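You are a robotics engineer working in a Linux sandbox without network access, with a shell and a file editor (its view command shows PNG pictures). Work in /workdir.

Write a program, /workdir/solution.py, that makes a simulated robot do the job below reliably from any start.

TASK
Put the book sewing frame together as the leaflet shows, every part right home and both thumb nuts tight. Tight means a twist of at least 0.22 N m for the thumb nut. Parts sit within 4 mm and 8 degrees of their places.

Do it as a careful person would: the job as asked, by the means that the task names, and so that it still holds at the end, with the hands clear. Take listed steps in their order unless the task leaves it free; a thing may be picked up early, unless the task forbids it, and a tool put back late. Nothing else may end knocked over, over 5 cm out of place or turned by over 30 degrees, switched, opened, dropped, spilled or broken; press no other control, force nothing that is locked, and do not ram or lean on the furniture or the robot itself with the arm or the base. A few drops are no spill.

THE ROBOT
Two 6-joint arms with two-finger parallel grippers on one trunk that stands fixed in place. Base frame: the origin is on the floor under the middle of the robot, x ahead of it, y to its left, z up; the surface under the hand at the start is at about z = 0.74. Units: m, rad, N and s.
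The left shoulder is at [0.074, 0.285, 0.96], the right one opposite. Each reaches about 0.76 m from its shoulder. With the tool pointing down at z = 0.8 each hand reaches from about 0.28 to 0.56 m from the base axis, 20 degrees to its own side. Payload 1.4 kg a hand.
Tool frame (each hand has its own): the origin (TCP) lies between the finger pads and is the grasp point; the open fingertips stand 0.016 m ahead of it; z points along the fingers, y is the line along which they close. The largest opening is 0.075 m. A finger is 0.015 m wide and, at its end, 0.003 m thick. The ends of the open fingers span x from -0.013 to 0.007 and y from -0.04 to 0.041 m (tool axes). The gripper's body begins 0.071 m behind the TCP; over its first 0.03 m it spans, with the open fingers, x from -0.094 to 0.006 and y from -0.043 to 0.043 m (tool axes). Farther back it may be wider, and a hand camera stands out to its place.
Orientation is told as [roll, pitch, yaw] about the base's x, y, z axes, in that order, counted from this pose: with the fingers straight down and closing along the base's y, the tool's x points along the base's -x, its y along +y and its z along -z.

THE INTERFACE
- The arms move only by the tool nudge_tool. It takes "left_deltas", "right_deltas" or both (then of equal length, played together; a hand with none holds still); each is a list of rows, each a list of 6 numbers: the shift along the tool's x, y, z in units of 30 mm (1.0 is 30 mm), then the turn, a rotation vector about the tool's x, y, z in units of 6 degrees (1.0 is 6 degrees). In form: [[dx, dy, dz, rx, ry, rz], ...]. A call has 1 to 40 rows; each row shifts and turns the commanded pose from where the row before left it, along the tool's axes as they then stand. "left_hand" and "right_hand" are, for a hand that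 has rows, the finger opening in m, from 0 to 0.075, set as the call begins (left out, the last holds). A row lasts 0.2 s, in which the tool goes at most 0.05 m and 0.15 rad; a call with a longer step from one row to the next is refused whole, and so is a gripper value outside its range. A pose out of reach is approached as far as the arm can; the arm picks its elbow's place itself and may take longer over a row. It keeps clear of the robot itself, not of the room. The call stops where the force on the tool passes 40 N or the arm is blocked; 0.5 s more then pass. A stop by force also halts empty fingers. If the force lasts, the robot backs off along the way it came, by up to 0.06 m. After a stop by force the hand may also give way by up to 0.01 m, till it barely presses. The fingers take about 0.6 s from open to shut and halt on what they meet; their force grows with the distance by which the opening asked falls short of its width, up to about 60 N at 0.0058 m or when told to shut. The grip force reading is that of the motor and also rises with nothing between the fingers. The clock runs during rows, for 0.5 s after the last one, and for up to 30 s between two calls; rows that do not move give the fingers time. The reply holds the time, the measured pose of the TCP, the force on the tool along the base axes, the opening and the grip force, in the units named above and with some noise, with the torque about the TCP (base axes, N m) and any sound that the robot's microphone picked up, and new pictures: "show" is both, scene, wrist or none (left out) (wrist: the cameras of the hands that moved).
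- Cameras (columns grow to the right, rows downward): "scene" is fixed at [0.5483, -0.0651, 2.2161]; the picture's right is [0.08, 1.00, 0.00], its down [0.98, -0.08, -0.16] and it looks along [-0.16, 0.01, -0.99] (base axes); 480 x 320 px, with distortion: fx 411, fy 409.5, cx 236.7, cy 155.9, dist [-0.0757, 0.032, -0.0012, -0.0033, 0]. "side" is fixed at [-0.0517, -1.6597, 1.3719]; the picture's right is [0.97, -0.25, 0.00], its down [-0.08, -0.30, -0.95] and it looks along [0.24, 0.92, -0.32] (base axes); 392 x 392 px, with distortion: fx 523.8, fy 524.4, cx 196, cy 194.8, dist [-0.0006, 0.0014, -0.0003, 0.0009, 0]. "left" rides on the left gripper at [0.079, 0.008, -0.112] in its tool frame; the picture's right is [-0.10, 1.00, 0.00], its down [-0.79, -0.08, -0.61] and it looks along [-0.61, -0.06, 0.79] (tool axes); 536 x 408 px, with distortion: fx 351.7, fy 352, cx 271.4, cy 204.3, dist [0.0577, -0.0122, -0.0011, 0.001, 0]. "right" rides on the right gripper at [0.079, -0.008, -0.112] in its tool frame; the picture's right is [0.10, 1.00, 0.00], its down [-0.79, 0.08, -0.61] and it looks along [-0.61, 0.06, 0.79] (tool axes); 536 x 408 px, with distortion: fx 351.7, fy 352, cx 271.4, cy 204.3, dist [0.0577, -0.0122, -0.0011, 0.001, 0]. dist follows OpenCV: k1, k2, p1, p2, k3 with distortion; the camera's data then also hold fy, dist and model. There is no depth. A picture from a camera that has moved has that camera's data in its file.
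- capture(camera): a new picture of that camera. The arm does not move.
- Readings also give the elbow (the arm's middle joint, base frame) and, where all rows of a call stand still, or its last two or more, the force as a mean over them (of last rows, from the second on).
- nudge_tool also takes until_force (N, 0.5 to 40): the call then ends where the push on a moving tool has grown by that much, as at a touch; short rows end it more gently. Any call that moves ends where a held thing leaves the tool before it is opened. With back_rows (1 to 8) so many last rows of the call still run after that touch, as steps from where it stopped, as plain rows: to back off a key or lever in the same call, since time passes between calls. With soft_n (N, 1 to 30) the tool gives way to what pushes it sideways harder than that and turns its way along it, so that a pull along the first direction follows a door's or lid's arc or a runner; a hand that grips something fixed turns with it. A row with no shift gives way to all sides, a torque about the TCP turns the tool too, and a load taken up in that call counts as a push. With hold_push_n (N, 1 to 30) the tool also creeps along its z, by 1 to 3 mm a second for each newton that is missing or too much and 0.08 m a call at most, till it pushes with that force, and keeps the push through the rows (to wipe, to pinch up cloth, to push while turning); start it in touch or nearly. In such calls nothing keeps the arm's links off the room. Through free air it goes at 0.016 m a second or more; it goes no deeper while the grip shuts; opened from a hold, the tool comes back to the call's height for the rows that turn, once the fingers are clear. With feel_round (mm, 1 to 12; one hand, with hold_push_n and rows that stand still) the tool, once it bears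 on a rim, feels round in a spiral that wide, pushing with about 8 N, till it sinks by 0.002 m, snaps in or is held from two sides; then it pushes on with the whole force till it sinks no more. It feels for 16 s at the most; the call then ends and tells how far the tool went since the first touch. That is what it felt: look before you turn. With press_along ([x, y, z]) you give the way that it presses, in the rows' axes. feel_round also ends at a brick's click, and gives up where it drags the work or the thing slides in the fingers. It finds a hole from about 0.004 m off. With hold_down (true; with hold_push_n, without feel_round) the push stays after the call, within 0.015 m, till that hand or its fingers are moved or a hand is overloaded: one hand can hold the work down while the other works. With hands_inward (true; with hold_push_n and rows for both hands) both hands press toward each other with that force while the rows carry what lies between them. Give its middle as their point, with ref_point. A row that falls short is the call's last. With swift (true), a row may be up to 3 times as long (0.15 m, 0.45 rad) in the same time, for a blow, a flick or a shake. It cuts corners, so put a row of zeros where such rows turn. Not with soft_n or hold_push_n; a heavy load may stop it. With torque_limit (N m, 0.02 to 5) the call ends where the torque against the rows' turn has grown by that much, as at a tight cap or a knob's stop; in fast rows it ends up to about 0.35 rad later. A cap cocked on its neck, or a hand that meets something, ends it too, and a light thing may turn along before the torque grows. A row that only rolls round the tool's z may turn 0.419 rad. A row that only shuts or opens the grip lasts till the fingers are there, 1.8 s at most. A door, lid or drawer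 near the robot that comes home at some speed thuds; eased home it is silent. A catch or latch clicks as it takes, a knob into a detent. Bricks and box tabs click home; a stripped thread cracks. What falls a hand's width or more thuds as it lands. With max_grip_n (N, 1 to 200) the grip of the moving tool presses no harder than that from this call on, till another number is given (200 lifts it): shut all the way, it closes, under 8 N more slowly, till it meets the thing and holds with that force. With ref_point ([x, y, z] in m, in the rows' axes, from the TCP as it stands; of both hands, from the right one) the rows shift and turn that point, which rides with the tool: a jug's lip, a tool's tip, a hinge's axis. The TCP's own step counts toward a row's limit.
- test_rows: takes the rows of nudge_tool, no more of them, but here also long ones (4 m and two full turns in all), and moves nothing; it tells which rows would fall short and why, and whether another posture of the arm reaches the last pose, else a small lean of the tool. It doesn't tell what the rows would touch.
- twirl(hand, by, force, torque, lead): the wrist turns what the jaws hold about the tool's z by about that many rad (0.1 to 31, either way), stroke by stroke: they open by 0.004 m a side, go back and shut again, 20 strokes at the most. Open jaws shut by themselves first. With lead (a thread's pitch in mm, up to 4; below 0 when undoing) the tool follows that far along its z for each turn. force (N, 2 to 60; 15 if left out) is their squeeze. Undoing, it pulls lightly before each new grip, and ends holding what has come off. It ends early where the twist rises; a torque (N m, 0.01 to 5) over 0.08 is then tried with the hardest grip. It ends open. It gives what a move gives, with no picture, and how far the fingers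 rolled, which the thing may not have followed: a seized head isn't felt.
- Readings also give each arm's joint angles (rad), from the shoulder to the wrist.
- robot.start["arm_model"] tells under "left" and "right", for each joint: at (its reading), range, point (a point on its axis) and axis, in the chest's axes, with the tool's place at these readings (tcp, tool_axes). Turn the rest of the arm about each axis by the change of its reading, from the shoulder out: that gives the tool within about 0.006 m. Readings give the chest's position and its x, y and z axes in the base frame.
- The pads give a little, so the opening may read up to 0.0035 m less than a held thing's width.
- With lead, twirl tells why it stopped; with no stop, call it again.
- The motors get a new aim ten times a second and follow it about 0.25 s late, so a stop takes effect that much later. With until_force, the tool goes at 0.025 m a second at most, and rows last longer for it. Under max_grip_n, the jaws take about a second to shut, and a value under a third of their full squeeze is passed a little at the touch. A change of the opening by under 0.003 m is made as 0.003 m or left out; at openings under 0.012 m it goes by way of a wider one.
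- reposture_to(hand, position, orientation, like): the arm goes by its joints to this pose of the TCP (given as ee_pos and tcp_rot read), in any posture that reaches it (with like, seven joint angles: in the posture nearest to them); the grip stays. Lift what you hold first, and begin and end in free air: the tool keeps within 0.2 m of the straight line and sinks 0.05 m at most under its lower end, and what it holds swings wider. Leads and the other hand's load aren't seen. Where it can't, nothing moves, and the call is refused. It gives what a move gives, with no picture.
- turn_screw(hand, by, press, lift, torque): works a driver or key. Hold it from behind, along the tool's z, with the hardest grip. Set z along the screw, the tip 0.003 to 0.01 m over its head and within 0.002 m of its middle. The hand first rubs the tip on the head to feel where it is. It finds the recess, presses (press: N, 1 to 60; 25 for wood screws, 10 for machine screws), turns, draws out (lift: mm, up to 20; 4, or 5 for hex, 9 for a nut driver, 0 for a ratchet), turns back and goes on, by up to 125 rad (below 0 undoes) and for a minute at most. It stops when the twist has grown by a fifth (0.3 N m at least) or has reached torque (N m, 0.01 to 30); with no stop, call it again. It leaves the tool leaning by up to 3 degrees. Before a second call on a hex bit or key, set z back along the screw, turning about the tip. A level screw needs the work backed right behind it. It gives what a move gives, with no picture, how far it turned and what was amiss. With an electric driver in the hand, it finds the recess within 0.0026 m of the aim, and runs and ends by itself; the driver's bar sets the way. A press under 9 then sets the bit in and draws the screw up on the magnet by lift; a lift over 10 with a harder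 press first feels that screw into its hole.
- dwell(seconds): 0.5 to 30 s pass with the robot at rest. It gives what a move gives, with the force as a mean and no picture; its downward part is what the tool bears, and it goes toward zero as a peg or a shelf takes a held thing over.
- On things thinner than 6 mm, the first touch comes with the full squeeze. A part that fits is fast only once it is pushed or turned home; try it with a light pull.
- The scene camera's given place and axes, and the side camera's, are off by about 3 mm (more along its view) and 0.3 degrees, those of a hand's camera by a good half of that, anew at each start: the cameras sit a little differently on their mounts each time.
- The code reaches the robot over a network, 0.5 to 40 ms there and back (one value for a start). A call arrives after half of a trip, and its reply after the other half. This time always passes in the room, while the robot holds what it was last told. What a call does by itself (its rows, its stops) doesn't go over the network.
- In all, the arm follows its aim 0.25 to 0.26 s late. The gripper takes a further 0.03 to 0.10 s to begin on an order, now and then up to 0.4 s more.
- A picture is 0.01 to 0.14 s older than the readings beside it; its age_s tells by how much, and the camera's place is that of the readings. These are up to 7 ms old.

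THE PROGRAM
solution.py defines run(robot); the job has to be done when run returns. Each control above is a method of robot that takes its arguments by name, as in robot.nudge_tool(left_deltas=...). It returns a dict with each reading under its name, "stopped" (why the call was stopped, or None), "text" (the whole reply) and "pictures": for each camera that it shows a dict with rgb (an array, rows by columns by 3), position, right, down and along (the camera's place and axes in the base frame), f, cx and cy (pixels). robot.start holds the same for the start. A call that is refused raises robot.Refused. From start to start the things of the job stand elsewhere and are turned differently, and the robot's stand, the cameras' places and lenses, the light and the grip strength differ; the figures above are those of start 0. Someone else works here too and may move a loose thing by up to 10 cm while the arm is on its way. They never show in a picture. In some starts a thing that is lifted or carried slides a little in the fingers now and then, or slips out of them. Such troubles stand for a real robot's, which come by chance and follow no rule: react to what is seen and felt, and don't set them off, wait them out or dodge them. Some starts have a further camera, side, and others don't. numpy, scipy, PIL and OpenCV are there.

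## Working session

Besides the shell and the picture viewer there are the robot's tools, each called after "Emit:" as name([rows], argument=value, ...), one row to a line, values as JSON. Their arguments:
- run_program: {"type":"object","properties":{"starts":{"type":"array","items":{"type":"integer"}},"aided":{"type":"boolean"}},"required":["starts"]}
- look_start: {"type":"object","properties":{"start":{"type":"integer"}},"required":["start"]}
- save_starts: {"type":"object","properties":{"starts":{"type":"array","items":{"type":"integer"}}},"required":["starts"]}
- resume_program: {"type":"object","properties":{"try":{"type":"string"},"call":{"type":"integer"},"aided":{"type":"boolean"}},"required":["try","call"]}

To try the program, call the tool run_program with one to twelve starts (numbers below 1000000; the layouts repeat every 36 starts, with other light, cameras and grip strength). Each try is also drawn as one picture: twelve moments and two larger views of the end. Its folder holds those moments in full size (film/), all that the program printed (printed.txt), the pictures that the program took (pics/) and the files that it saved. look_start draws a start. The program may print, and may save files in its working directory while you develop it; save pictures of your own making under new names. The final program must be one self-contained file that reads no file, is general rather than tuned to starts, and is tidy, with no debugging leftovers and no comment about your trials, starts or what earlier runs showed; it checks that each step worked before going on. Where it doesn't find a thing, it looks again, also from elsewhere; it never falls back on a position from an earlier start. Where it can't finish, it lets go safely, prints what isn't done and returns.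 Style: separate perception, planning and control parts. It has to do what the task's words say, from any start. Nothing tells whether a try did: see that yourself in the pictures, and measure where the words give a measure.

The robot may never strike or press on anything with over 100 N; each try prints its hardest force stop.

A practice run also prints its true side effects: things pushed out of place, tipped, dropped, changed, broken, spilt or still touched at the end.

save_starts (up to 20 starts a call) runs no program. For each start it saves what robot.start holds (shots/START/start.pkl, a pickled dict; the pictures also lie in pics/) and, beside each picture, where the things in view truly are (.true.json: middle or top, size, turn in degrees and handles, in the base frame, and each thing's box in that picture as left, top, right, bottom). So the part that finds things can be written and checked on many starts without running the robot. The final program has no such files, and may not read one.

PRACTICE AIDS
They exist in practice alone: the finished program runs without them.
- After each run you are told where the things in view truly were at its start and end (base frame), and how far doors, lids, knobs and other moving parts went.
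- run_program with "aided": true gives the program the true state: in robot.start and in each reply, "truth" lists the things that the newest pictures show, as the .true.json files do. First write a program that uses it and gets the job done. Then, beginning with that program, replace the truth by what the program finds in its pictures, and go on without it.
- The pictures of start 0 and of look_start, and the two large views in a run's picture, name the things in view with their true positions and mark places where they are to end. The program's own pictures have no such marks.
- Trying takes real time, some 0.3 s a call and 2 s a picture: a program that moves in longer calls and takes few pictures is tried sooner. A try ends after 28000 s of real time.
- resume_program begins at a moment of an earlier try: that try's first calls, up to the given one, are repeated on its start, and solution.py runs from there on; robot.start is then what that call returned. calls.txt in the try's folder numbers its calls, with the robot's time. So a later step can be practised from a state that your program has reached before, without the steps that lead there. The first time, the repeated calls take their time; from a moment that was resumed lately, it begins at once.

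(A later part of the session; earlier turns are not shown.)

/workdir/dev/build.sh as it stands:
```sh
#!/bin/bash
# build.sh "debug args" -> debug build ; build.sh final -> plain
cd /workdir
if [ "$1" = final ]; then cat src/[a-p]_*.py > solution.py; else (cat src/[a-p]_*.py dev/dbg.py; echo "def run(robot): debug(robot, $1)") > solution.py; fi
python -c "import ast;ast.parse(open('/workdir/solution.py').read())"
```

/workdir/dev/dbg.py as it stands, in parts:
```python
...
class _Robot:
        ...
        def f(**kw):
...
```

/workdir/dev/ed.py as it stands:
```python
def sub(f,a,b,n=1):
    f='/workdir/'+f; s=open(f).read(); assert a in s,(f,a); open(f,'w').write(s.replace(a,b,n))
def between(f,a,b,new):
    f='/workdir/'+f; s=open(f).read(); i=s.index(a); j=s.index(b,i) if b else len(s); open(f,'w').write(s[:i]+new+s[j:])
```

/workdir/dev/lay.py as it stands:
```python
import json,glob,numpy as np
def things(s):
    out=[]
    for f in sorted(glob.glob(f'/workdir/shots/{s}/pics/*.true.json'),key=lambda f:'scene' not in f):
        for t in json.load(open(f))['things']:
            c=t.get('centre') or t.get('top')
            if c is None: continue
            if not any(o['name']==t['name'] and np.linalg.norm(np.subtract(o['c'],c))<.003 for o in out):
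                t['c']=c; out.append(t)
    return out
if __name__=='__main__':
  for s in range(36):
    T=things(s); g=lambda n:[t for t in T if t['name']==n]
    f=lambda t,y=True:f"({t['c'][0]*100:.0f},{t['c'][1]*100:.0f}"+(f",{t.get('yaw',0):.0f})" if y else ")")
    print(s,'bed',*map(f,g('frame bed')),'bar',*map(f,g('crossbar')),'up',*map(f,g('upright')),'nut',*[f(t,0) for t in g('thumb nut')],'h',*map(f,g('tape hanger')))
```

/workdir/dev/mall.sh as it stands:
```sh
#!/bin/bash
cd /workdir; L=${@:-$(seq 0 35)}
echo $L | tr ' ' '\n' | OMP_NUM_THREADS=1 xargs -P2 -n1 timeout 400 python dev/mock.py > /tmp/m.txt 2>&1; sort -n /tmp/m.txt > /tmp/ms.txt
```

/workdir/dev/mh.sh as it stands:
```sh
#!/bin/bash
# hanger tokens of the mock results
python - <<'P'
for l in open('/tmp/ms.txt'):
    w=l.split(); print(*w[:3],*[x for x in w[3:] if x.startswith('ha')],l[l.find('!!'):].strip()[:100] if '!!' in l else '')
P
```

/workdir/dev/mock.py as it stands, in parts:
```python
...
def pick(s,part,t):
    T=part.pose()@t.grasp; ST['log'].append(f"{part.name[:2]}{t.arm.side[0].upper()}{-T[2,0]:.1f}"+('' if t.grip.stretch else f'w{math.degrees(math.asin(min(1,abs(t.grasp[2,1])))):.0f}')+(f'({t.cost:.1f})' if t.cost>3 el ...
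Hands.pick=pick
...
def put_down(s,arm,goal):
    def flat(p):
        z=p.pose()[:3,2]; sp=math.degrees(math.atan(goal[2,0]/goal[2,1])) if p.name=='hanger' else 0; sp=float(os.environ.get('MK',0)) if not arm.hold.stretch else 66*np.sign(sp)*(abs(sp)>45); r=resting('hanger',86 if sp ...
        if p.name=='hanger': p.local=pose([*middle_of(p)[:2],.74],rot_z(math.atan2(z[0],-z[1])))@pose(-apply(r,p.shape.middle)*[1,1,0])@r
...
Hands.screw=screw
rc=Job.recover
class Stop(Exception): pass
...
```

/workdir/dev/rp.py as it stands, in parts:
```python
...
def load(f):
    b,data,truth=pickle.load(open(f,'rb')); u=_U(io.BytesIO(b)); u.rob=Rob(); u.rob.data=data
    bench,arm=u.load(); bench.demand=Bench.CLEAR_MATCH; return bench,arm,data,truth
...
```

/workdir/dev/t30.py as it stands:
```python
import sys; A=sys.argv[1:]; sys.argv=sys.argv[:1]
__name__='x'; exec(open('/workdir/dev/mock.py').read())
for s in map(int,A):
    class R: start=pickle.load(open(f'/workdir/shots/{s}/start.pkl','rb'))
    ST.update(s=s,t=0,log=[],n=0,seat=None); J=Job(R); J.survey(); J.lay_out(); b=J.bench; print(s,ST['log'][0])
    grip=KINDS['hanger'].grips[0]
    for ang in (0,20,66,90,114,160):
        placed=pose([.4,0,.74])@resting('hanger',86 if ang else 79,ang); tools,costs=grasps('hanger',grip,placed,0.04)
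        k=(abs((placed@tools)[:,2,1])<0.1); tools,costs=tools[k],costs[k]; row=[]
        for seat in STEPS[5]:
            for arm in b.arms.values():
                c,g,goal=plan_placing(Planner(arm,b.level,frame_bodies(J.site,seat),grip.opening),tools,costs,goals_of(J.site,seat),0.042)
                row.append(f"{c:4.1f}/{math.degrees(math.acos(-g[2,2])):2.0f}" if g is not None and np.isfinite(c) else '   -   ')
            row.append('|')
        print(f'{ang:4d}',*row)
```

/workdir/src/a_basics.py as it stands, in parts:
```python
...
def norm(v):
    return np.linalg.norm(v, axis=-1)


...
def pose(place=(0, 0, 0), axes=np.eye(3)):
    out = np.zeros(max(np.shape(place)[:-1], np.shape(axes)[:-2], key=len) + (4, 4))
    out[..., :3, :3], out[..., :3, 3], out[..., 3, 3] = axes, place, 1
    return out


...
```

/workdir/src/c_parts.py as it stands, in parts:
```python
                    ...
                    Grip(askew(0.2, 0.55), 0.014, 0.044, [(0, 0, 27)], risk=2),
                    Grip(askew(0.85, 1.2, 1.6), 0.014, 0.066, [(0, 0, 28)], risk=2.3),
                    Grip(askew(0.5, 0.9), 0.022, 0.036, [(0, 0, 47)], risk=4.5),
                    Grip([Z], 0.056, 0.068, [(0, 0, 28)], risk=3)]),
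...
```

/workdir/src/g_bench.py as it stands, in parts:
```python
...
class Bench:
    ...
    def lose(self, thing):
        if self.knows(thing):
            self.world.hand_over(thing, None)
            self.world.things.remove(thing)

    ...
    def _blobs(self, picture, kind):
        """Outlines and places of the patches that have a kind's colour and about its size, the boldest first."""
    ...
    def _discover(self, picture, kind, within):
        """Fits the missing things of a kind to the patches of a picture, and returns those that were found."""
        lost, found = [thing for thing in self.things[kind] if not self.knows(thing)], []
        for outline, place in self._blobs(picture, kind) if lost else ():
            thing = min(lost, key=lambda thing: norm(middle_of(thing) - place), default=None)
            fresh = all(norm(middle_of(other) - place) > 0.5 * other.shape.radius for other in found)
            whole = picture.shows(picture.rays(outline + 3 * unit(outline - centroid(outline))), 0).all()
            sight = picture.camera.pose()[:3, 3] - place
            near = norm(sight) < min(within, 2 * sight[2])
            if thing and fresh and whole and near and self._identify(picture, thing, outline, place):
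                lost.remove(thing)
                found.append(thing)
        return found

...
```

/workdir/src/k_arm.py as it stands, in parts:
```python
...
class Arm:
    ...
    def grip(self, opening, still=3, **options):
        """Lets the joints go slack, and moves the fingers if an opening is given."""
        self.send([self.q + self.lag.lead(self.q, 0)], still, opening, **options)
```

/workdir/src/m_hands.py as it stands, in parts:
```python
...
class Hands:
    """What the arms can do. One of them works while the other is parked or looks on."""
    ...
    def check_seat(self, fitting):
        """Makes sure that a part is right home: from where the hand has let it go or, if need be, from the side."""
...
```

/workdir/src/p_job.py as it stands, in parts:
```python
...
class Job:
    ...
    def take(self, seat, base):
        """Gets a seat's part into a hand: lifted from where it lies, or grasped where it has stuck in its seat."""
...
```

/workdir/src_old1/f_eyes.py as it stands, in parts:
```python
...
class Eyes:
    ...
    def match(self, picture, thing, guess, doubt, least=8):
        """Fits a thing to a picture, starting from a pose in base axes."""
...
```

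```bash
cd /workdir; sed -i 's/(0,20,66,90,114,160)/(0,45,60,90,120,135)/' dev/t30.py; cat > /tmp/e1.py <<'EOF'
from ed import *
sub('dev/mock.py','rc=Job.recover','cs=Hands.check_seat\ndef check_seat(s,f): f.part.local=f.local; cs(s,f)\nHands.check_seat=check_seat\nrc=Job.recover')
sub('dev/mock.py',"66*np.sign(sp)*(abs(sp)>45)","sp*(abs(sp)>45)")
sub('dev/mock.py',"+('' if t.grip.stretch else","+('/'*bool(abs(T[2,1])>.15) if t.grip.stretch else")
EOF
PYTHONPATH=dev python /tmp/e1.py; OMP_NUM_THREADS=1 python dev/t30.py 0 22; time (EDGE=66 MK=114 dev/mall.sh 0 2 3 9 14 22 28 31); dev/mh.sh;  dev/mall.sh; dev/mh.sh
```

```text
0 [0. 0.] 0.0 [ 0.4 -0.1]
   0  1.7/74  0.4/38 |  1.1/68  0.4/38 |  0.7/51  0.4/38 |  0.5/38  0.4/38 |
  45  0.5/58  0.5/45 |  0.4/49  0.6/45 |  0.4/45  0.9/45 |  0.5/45    -    |
  60  0.5/58  0.8/45 |  0.4/49    -    |  0.4/45    -    |  0.4/45    -    |
  90  1.5/47  0.7/45 |    -     0.5/45 |  0.4/45  1.2/33 |  0.4/45  0.5/45 |
 120  2.7/75  0.5/45 |  2.0/72  0.4/45 |  1.7/65  0.4/45 |  1.5/47  0.4/45 |
 135    -     0.6/45 |    -     0.4/45 |    -     0.4/45 |    -     0.4/45 |
22 [0. 0.] -0.0 [0.42 0.02]
   0  0.6/49  0.4/38 |  0.5/40  0.4/38 |  0.4/38  0.5/45 |  0.4/38  0.7/56 |
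  45  0.4/45  1.3/33 |  0.4/45    -    |  0.4/45    -    |  0.5/45    -    |
  60  0.4/45    -    |  0.4/45    -    |  0.4/45    -    |  0.5/45    -    |
  90  0.5/45  0.5/45 |    -     0.5/45 |  0.5/45    -    |  0.5/45  0.8/47 |
 120    -     0.5/45 |    -     0.4/45 |    -     0.4/45 |    -     0.4/47 |
 135    -     0.5/45 |    -     0.4/45 |    -     0.4/45 |  1.0/33  0.4/47 |
0 OK 20s haR0.2/>66 haL0.5>66 haL0.1>66 haR-0.6 haL-0.4 haL-0.4 haL-0.6 
2 OK 24s haR0.7w86(7.5)>66 haR0.5>66 haL0.4>66 haL0.7(3.0)>66 haR-0.6 haR-0.6/ haL-0.5 haL-0.6/ 
3 OK 22s haL0.4>66 haR0.2>66 haL0.7w53(5.7)>66 haL-0.4 haL-0.2 haL-0.6 haL-0.4 
9 OK 21s haR0.1>66 haR-0.2/(4.5)>66 haL0.0>66 haL0.2>66 haR-0.6/ haR-0.5/ haL-0.5 haL-0.6/ 
14 OK 23s haR0.7w53(7.1)>66 haR-0.1/(5.1)>66 haL0.8w86(7.3)> haL-0.5/ haL-0.6 haL-0.4 haL-0.6/ 
22 OK 16s haR0.1>66 haL0.7/>66 haR-0.6/ haL-0.3 haL-0.4/ haL-0.6 
28 OK 22s haR0.2w78(7.6)>66 haL0.6w58(5.8)>86 haL0.4>66 haR-0.5 haR-0.6/ haL-0.5/ haL-0.6 
31 OK 26s haR0.3>66 haR0.0>66 haL0.3w44(4.1)>66 haL0.8w53(5.3)>66 haL-0.0>66 haR-0.5/ haR-0.5/ haL-0.3/ haL-0.6/ 
0 OK 15s haR-0.3/ haR-0.4 haL-0.4 haL-0.3 
1 OK 25s haR0.2> haR0.2> haL0.3w58(5.0)> haL0.2> haR-0.6 haR-0.3 haL-0.4 haL-0.5 
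2 OK 21s haR0.7w39(6.0)> haR0.6> haL0.4> haL0.8(3.1)> haR-0.6 haR-0.4 haL-0.5 haL-0.5 
3 OK 16s haR0.3> haL0.3/(3.5)> haR-0.5 haL-0.4 haL-0.6 haL-0.5 
4 OK 12s haL0.2/(3.5)> haL0.7> haR-0.1/ haL-0.4 haL-0.2 haL-0.6 
5 OK 22s haR0.3/(3.8)> haL0.1> haL0.7> haR-0.6 haR-0.4 haL-0.6 haL-0.5 
6 OK 30s haR0.4> haR0.2> haL0.5w29(3.7)> haL0.4> haR-0.4 haR-0.5 haL-0.6 haL-0.6 
7 OK 22s haR0.2> haL0.2> haL-0.1> haL-0.2 haL-0.6 haR-0.2 haR-0.6 
8 OK 27s haR0.5> haL0.7w56(5.5)> haL0.5> haL-0.6 haL-0.5 haL-0.1 haR-0.3 
9 OK 20s haR-0.2w23(4.4)> haL-0.3> haL0.3> haR-0.1 haR-0.6 haL-0.2 haL-0.4 
10 OK 20s haR-0.0> haL0.2> haL0.1> haR-0.6 haL-0.4 haL-0.6 haL-0.4 
11 OK 22s haR0.2> haL0.6> haL0.2> haL-0.2 haR-0.5 haR-0.3 haL-0.6 
12 OK 26s haR0.7> haR0.8> haL0.4> haL0.4> haR-0.5 haR-0.6 haL-0.6 haL-0.6 
13 OK 16s haR0.3/> haR0.4> haR-0.6 haR-0.5 haL-0.5 haL-0.5 
14 OK 19s haR0.8w48(5.8)> haR0.6w29(5.1) haL0.8w79(8.3)>66 haR-0.4 haR-0.5 haL-0.4 haL-0.6 
15 OK 20s haR0.7w28(4.1)> haL0.4> haR-0.3 haR-0.4 haL-0.4 haL-0.5 
16 OK 14s haL0.1> haR-0.3 haR0.5 haL-0.6 haL-0.2/ 
17 OK 22s haR0.3/(3.6)> haL0.2> haL0.7w48(5.4)> haR-0.2 haL-0.1 haR-0.5 haR-0.4 
18 OK 22s haR0.2> haL0.6> haR-0.6 haR-0.5/ haR-0.1 haL-0.4 
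19 OK 25s haR0.2> haR0.5> haR-0.6 haR-0.6 haL0.2/> haL-0.3 haL-0.6 
20 OK 22s haR0.7w56(5.4)> haR-0.0> haL-0.0> haL0.8> haR-0.6 haR-0.4 haL-0.4 haL-0.6 
21 OK 18s haR0.5w28(3.3)> haR-0.4 haR-0.5 haL-0.4/ haL-0.2 
22 OK 19s haR0.2> haR-0.1/> haR-0.6 haR-0.4 haL-0.3/ haL-0.6 
23 OK 24s haR0.3> haR0.5 haL0.2> haL0.1> haR-0.5 haL-0.5 haL-0.6 haL-0.6 
24 OK 10s haR-0.3 haR-0.5 haL-0.5 haL-0.4 
25 OK 17s haL-0.2 haL-0.6 haR-0.2/ haR-0.6/ 
26 OK 23s haR-0.4> haL-0.2> haL0.1> haR-0.3/ haR-0.4 haL-0.5 haL-0.6 
27 OK 21s haR0.2> haL0.2> haL0.5> haR-0.2 haR-0.2 haL-0.6 haL-0.5 
28 OK 19s haR0.2w71(6.6)> haL0.7w56(6.2)> haR-0.5 haR-0.6 haL-0.6 haL-0.1/ 
29 OK 16s haL0.5> haL-0.0> haR-0.6 haR-0.4 haL-0.5 haL-0.5 
30 OK 17s haR0.0w79(6.1)> haR0.5 haR-0.5 haL-0.6 haL-0.1 
31 OK 20s haL0.3/> haL0.3w12(3.5)>86 haL0.8w48(5.4)> haR-0.2/ haL-0.2 haL-0.4 haL-0.1 
32 OK 19s haR0.6w11(3.5)> haL0.2> haR-0.6 haR-0.1 haL-0.5 haL-0.6 
33 OK 22s haL-0.0> haR-0.2 haR-0.4 haL-0.4 haL-0.6 
34 OK 16s haR0.2> haR-0.4 haR-0.6 haL-0.5/ haL-0.4/ 
35 OK 23s haR0.1> haL0.5> haR-0.6 haR-0.6 haL-0.4 haR-0.5 
real	1m31.928s
user	2m41.830s
sys	0m10.645s
```

```bash
cd /workdir; sed -i 's/risk=2)/risk=2.7)/; s/risk=2.3)/risk=3.0)/; s/risk=4.5)/risk=5.2)/; s/risk=3)/risk=3.7)/' src/c_parts.py; grep -n risk= src/c_parts.py; cat dev/t10.py dev/t19.py; time OMP_NUM_THREADS=1 python dev/t25.py 1
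```

```text
95:                    Grip(askew(0.2, 0.55), 0.014, 0.044, [(0, 0, 27)], risk=2.7),
96:                    Grip(askew(0.85, 1.2, 1.6), 0.014, 0.066, [(0, 0, 28)], risk=3.0),
97:                    Grip(askew(0.5, 0.9), 0.022, 0.036, [(0, 0, 47)], risk=5.2),
98:                    Grip([Z], 0.056, 0.068, [(0, 0, 28)], risk=3.7)]),
exec(open('/workdir/dev/rp.py').read())
from lay import things
tiles=[];stat={}
pat=sys.argv[1] if len(sys.argv)>1 else '027_start*'
for f in sorted(glob.glob(f'/workdir/runs/{pat}/l*.pkl')):
    bench,arm,data,truth=load(f); s=int(f.split('start')[1].split('/')[0]); tag=f"{s}/{f[-7:-4]}"
    T=things(s%36)
    for k in ('nut','hanger'):
        for t in bench.things[k]: bench.lose(t); t.local=np.eye(4)
    t0=time.process_time(); seen=bench.look(arm); dt=time.process_time()-t0
    pic=bench.eyes.take(arm.side); eye=pic.camera.pose()[:3,3]
    off=(middle_of(bench.bed)-next(t['c'] for t in T if t['name']=='frame bed'))*[1,1,0]
    im=canvas(data)
    found=[t for k in ('nut','hanger') for t in bench.things[k] if bench.knows(t)]
    for t in found: draw(im,bench.eyes,pic,t,(0,255,255))
    def tile(c,txt):
        u,v=2*pic.project(apply(inverse(pic.camera.pose()),c)); a=cv2.getRectSubPix(im,(200,200),(float(u),float(v)))
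        cv2.putText(a,tag+' '+txt,(2,12),0,.4,(255,255,0)); tiles.append(a)
    for t in T:
        k={'thumb nut':'nut','tape hanger':'hanger'}.get(t['name'])
        if not k: continue
        c=t['c']+off; m=[x for x in found if x.name==k and norm(middle_of(x)-c)<.02]
        ring=c+0.02*np.array([X,-X,Y,-Y,0*X]); vis=bench.eyes.unhidden(pic,ring,found).mean(); d=norm(c-eye)
        if m:
            x=min(m,key=lambda x:norm(middle_of(x)-c)); found.remove(x); tilt=math.acos(min(1,abs(x.pose()[2,2])))/DEG
            dy=(heading(x.pose())/DEG-t['yaw']+180)%360-180 if k=='hanger' and t['tilt']>10 else 0
            e=norm(middle_of(x)-c)*1e3; ok=e<4 and abs(tilt-t['tilt'])<4 and abs(dy)<4
            r='ok' if ok else 'POOR'
            if not ok: print(tag,k,r,f"d {d:.2f} vis {vis} e {e:.1f} tilt {tilt:.0f}/{t['tilt']} dy {dy:.0f}"); tile(c,'poor')
        elif vis>.9 and d<sight_range(KINDS[k].shape): r='MISSED'; print(tag,k,r,f"d {d:.2f}"); tile(c,'missed')
        else: continue
        stat[k,r]=stat.get((k,r),0)+1
    for x in found: print(tag,x.name,'FALSE',middle_of(x)*1e3); tile(middle_of(x),'false '+x.name); stat[x.name,'FALSE']=stat.get((x.name,'FALSE'),0)+1
    stat['maxt']=max(stat.get('maxt',0),round(dt,1))
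print(stat)
if tiles:
    tiles=tiles[:42]; tiles+=[tiles[0]*0]*(-len(tiles)%7)
    cv2.imwrite('/workdir/v/a.png',np.vstack([np.hstack(tiles[i:i+7]) for i in range(0,len(tiles),7)])[...,::-1])
# scene benchmark: first parked scene picture of each run
exec(open('/workdir/dev/rp.py').read())
import json
from PIL import Image
if len(sys.argv)>2: exec(sys.argv[2])
ms=[]
_b=EdgeFit.best
def best(self,*a,**k):
    m=_b(self,*a,**k)
    if m and hasattr(self,'thing'): ms.append((self.thing.name,self.thing.pose()[1,3],m))
    return m
EdgeFit.best=best
_f=Eyes.fit
def fit(self,p,t,*a):
    e=_f(self,p,t,*a); e.thing=t; return e
Eyes.fit=fit
def scene(run):
    s=int(run.split('start')[1])
    f=sorted(glob.glob(run+'/pics/*scene.png'))
    if len(f)<2 or not os.path.exists(f'/workdir/shots/{s}/start.pkl'): return None
    d=json.load(open(f[1][:-3]+'json')); d['rgb']=np.array(Image.open(f[1]).convert('RGB'))
    class R:
        start=pickle.load(open(f'/workdir/shots/{s}/start.pkl','rb'))
        def capture(camera): return {'pictures':{'scene':{**R.start['pictures']['scene'],'rgb':d['rgb']}}}
    W=World(); arms={k:Arm(R,W,k) for k in SIDES}; E=Eyes(R,W,arms); b=Bench(W,arms,E)
    for a in arms.values(): a.balls=lambda: np.array([[0,0,0,0.001]])
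    return b,d
if __name__=='__main__':
  for run in sorted(glob.glob('/workdir/runs/'+sys.argv[1])):
    r=scene(run)
    if not r: continue
    b,d=r; ms.clear(); b.overlook(); best_={}
    for n,y,m in ms:
        k=n[0]+('' if n!='stand' else 'LR'[int(y<b.bed.pose()[1,3])])
        if k not in best_ or m.score>best_[k].score: best_[k]=m
    print(run.split('/')[-1],''.join(t.name[0] for t in b.world.things),' '.join(f'{k}{m.share:.2f}/{m.count}' for k,m in best_.items()))
[(('flat', 'WRONG'), 6), (('flat', 'hid'), 6), (('flat', 'miss'), 55), (('flat', 'ok'), 159), (('other', 'WRONG'), 6), (('other', 'hid'), 5), (('other', 'miss'), 5), (('other', 'ok'), 71), (('stand', 'miss'), 1), (('stand', 'ok'), 2)] false 0 cpu 2.14
real	6m8.752s
user	11m15.993s
sys	0m0.:00s
```

View /workdir/v/a.png

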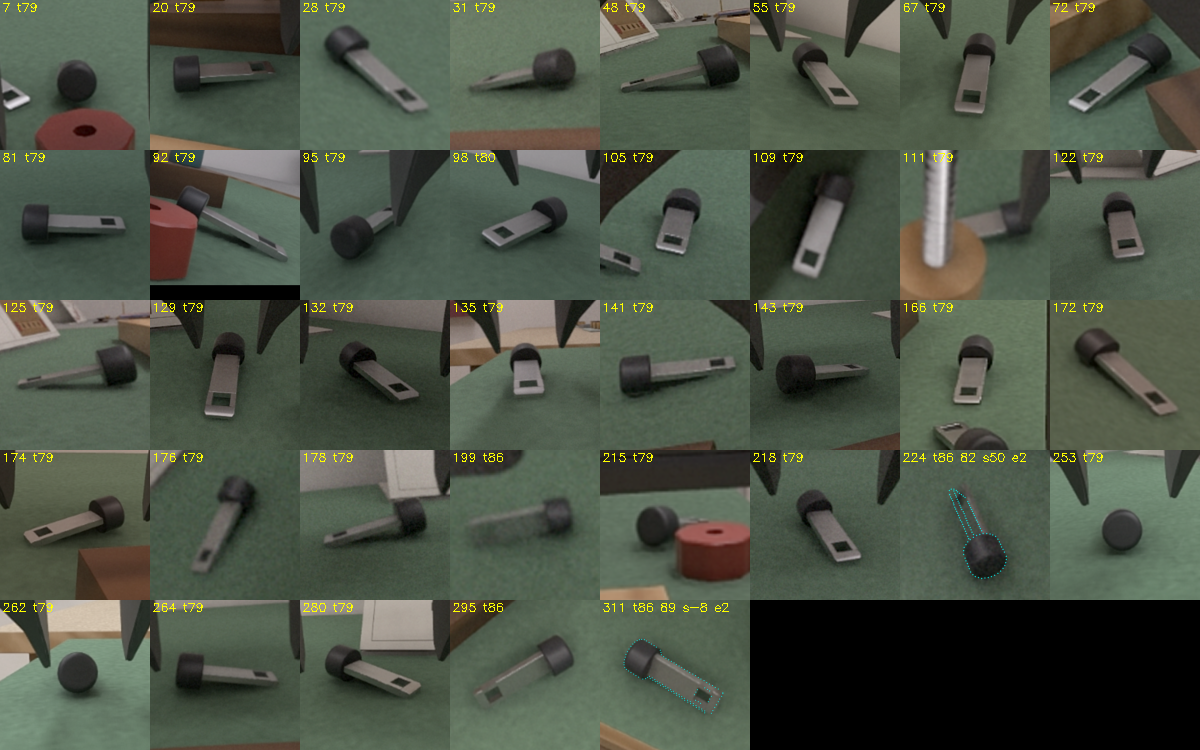

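```bash
cd /workdir; sed -i 's/min(within, 2 \* sight\[2\])/min(within, 2.5 * sight[2])/' src/g_bench.py; sed -i "s#/l\*.pkl'#/l00?.pkl'#" dev/t10.py; (OMP_NUM_THREADS=1 python dev/t19.py '03[123]*' > /tmp/o.txt &) ; OMP_NUM_THREADS=1 timeout 550 python dev/t10.py '034*' | cut -c1-80; cat /tmp/o.txt
```

```text
44/004 nut MISSED d 0.40
50/009 nut MISSED d 0.27
53/004 hanger POOR d 0.33 vis 0.6 e 2.4 tilt 85/79 dy 172
66/006 hanger MISSED d 0.45
{'maxt': 4.4, ('hanger', 'ok'): 16, ('nut', 'MISSED'): 2, ('nut', 'ok'): 5, ('ha
031_start0 bssc b1.00/164 sR0.93/134 sL0.83/134 c0.92/212
031_start22 bssc b0.79/164 sR0.65/170 sL0.90/159 c0.76/273
031_start25 bssc b0.78/189 sL0.89/134 sR0.92/159 c0.97/218
031_start6 bssc b1.00/164 sL0.74/134 sR0.89/170 c0.77/273
032_start4 bssc b0.71/217 sL0.91/134 sR0.94/201 c0.86/273
033_start1 bssc b0.74/217 sL0.96/170 sR0.94/159 c0.97/212
033_start11 bssc b0.92/164 sL0.82/134 sR0.86/201 c0.77/273
033_start14 bssc b0.94/164 sL0.95/134 sR0.94/184 c0.99/212
033_start16 bssc b1.00/164 sL0.94/134 sR0.79/201 c0.92/212
033_start2 bssc b1.00/156 sL0.88/134 sR0.93/159 c0.93/212
033_start7 bssc b0.85/164 sL0.81/151 sR0.88/159 c0.90/273
033_start8 bssc b0.74/217 sL0.94/170 sR0.93/201 c0.94/212
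033_start9 bssc b0.96/164 sR0.94/134 sL0.92/159 c0.97/212
```

View /workdir/v/a.png

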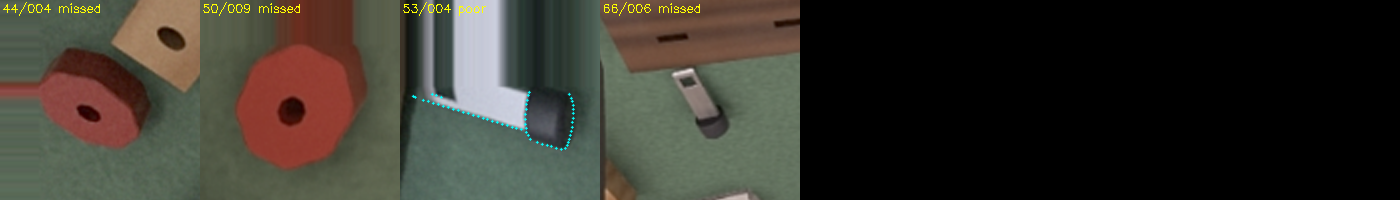

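```bash
cd /workdir; cat > /tmp/t.py <<'EOF'
exec(open('/workdir/dev/rp.py').read())
_A=Attempt
def Attempt(*a):
    e=_A(*a); print(f"  t{math.degrees(math.acos(np.clip(e.guess[2,2],-1,1))):.0f}{'L'*bool(e.lean.any())}:{e.match.share:.2f}/{e.match.count}",end=''); return e
for f in ('034_start50/l009','034_start44/l004'):
    bench,arm,data,truth=load(f'/workdir/runs/{f}.pkl')
    for t in bench.things['nut']: bench.lose(t); t.local=np.eye(4)
    pic=bench.eyes.take(arm.side); eye=pic.camera.pose()[:3,3]
    print([(p*1e3,round(norm(eye-p)/(eye-p)[2],2)) for o,p in bench._blobs(pic,'nut')]); print(len(bench._discover(pic,'nut',0.45)))
EOF
python /tmp/t.py; cat src/k_arm.py
```

```text
[(array([ 378.3, -240.1,  749. ]), np.float64(1.09))]
0
[(array([382.2,  49.7, 749. ]), np.float64(1.4))]
0
# ======================================================================================================
# Control
# ======================================================================================================

ROW_UNITS = np.array([0.03] * 3 + [6 * DEG] * 3)
STIFFNESS = np.array([80.0, 80, 80, 10, 10, 10])
SCATTER = np.array([2.0, 3.0, 4.5, 3.2, 2.3, 2.6]) * 1e-3


def read_tool(reply, side):
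    turn = Rotation.from_euler("xyz", reply[side + "_tcp_rot"]).as_matrix()
    return pose(reply[side + "_ee_pos"], turn @ FINGERS_DOWN)


class Lag:
    """Learns how far each joint trails its aim: a bias, and friction against the way it goes."""

    DOUBT = np.array([[1, 3, 3, 3, 2, 1], [1.5, 4, 4, 3, 2, 2]]).T * 1e-3

    def __init__(self):
        self.parts = np.array([np.zeros(6), [6, 6.5, 15, 11, 11.7, 11.5]]).T * 1e-3
        self.covariance = self.DOUBT[:, :, None] ** 2 * np.eye(2)

    def lead(self, q, change):
        """How far past its goal each joint has to be aimed to make this change. Friction grows with the load."""
        upper, fore, wrist = np.cumsum(q[1:4])
        hand = math.sin(wrist) * (1 + math.cos(q[4])) / 2
        loads = np.abs([0, 2.3 * (hand + 4 * math.sin(fore - 0.25) + 6.5 * math.sin(upper)), 0, 10 * hand, 0, 0])
        return self.parts[:, 0] + (self.parts[:, 1] + loads * 1e-3) * np.clip(change / 0.0005, -1, 1)

    def forget(self, distance):
        self.covariance += min(1.0, distance / 0.25) * ((0.7 * self.DOUBT[:, :, None]) ** 2 * np.eye(2) - self.covariance)

    def learn(self, change, miss):
        for k in np.flatnonzero(abs(change) > 0.0005):
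            row = np.array([1, np.sign(change[k])])
            cross = self.covariance[k] @ row
            gain = cross / (row @ cross + SCATTER[k] ** 2)
            self.parts[k] += gain * np.clip(miss[k], -0.012, 0.012)
            self.covariance[k] -= np.outer(gain, cross)


class Arm:
    """Drives one arm by its joints, aiming past each goal by the lag that the joint's friction takes up."""

    SLOP = spread(0.7, 0.2)

    def __init__(self, robot, world, side):
        self.robot, self.world, self.side = robot, world, side
        base = np.add(robot.start["chest position"], robot.start["arm_model"][side]["point"][0])
        self.kinematics = Kinematics([base[0], base[1], robot.start["chest position"][2]])
        self.linkage = Linkage(world, self.kinematics)
        self.hand = world.put(Node(world, side), self.linkage, np.eye(4), self.SLOP)
        self.held, self.hold = None, None
        self.bound_for, self.shunned = None, []
        self.lag = Lag()
        self.command = read_tool(robot.start, side)
        self.aim = self.linkage.q = self.kinematics.joints(self.command)
        self.in_step = False
        self._read(robot.start)

    @property
    def q(self):
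        return self.linkage.q

    def tool(self):
        return self.hand.pose()

    def spans(self, grip):
        """Whether the fingers stand as far apart as they would in a grip."""
        if grip.stretch is None:
            return 1.2 * MM < self.opening < grip.opening - 5 * MM
        return abs(self.opening + 1.3 * MM - grip.width) < 2.5 * MM

    def balls(self):
        return np.vstack([*placed_balls(self.tool(), hand_balls(self.opening)), arm_balls(self.kinematics, self.q)])

    def joints(self, tool):
        """The joint readings that put the hand at a pose near its present one."""
        tool = tool @ inverse(self.hand.local)
        q = self.linkage.joints(tool, self.linkage.leaning)
        if np.isnan(q).any():
            raise Setback(f"the {self.side} arm does not reach")
        return self._past_play(q)

    def _past_play(self, q):
        leaning = np.clip(self.linkage.leaning + (q - self.q) / 0.0005, -1, 1)
        return np.clip(q + Linkage.PLAY * (leaning - self.linkage.leaning), LOWEST_JOINTS - 0.03, HIGHEST_JOINTS + 0.02)

    def _read(self, reply):
        q = self.kinematics.joints(read_tool(reply, self.side))
        moved = np.nan_to_num(q - self.q)
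        self.linkage.leaning = np.clip(self.linkage.leaning + moved / np.maximum(Linkage.PLAY, 0.002), -1, 1)
        self.linkage.q = self.q + moved
        self.world.fade(self.hand, 0.96 * math.exp(-norm(moved) / 0.8), self.SLOP)
        self.opening = reply[self.side + "_width"]
        self.reply = reply

    def synchronise(self):
        """Gives the robot the commanded pose outright, since rows only tell it changes."""
        angles = Rotation.from_matrix(self.command[:3, :3] @ FINGERS_DOWN).as_euler("xyz")
        try:
            self._read(self.robot.reposture_to(hand=self.side, position=self.command[:3, 3].tolist(),
                                               orientation=angles.tolist()))
            self.in_step = True
        except self.robot.Refused:
            pass

    def lose_step(self):
        self.aim, self.command, self.in_step = self.q, self.kinematics.tool(self.q), False

    def send(self, aims, still=0, opening=None, **options):
        """Plays joint aims, a row for each. Returns False where the robot ended the call early."""
        rows = []
        for aim in aims:
            aim = np.clip(aim, LOWEST_JOINTS - [0, 0, 0.1, 0.05, 0.08, 0.06], HIGHEST_JOINTS + 0.04)
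            twist = twist_between(self.command, self.kinematics.tool(aim))
            count = math.ceil(max(norm(twist[:3]) / 0.045, norm(twist[3:]) / 0.14, 1e-6))
            for k in range(count):
                tool = self.kinematics.tool(self.aim + (aim - self.aim) * (k + 1) / count)
                rows.append((twist_between(self.command, tool) / ROW_UNITS).tolist())
                self.command = tool
            self.aim = aim
        rows += [[0.0] * 6] * still
        if opening is not None:
            options[self.side + "_hand"] = float(opening)
        for k in range(0, len(rows), 40):
            try:
                self._read(self.robot.nudge_tool(**{self.side + "_deltas": rows[k:k + 40]}, **options))
            except self.robot.Refused as refusal:
                self.reply = {**self.reply, "stopped": str(refusal)}
            if self.reply["stopped"] or "out of reach" in self.reply["text"]:
                self.lose_step()
                return False
        return True

    def offset_for(self, point, force, torque=(0, 0, 0)):
        """How far the aim has to be shifted for the hand to exert a force and a torque at a point."""
        wrench = np.concatenate([force, torque + np.cross(point - self.tool()[:3, 3], force)])
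        return self.kinematics.jacobian(self.q).T @ wrench / STIFFNESS

    def twist(self):
        """The clockwise torque of the hand: the mean of what the robot reckons and what the roll's lag tells."""
        by_lag = STIFFNESS[5] * (self.aim - self.q - self.lag.lead(self.q, 1))[5] / -self.tool()[2, 2]
        return (by_lag + self.reply[self.side + "_torque"][2]) / 2

    def follow(self, path, still=1, extra=0.0, learn=True, **options):
        """Moves through joint angles, a row for each."""
        changes = np.diff([self.q, *path], axis=0)
        aims = [q + self.lag.lead(q, change) + extra for q, change in zip(path, changes)]
        before = self.q
        if not self.send(aims, still, **options):
            raise Setback(f"the {self.side} arm stopped: {self.reply['stopped'] or 'out of reach'}")
        self.lag.forget(way_length(before, self.q) + 0.003)
        if learn:
            self.lag.learn(changes[-1], path[-1] - self.q)

    def line(self, tool, step=0.008, **options):
        start = self.tool()
        twist = twist_between(start, tool)
        count = max(1, math.ceil(max(norm(twist[:3]) / step, norm(twist[3:]) / 0.1)))
        self.follow([self.joints(start @ from_twist(twist * (k + 1) / count)) for k in range(count)], **options)

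    def effects(self, point):
        """How a point that rides with the hand shifts and turns with each joint."""
        return adjoint(pose(self.tool()[:3, 3] - point)) @ self.linkage.jacobian()

    def settle(self, tool, point, weights, tries=3):
        """Steps toward a pose, by as few joints as will do, till the weighted miss at a point of the hand is under 1."""
        subsets = np.array(list(itertools.product((0, 1), repeat=6)))
        for _ in range(tries):
            now = self.tool()
            miss = weights @ np.concatenate([apply(tool, point) - apply(now, point), rot_vector(tool @ inverse(now))])
            if norm(miss) < 1:
                return True
            effects = (weights @ self.effects(apply(now, point))) * subsets[:, None]
            changes = np.linalg.pinv(effects) @ miss * subsets
            left = norm((effects @ changes[..., None])[..., 0] - miss) ** 2 + 0.5 * ((effects * SCATTER) ** 2).sum((1, 2))
            self.follow([self._past_play(self.q + changes[1 + left[1:].argmin()])])
        return False

    def dip(self, point, depth):
        """Lowers a point by the shoulder alone, so that friction keeps the other joints just where they are."""
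        change = -np.eye(6)[1] * depth / self.effects(point)[2, 1]
        self.follow([self.q + change * share for share in ((0.35, 0.7, 1) if depth > 0 else (1,))], learn=False)

    def grip(self, opening, still=3, **options):
        """Lets the joints go slack, and moves the fingers if an opening is given."""
        self.send([self.q + self.lag.lead(self.q, 0)], still, opening, **options)
```

```bash
cd /workdir; dev/build.sh "tries=6"; df -h /workdir | tail -1; du -sh runs
```

```text
/dev/vda        252G  8.1G   74G  10% /
6.2G	runs
```

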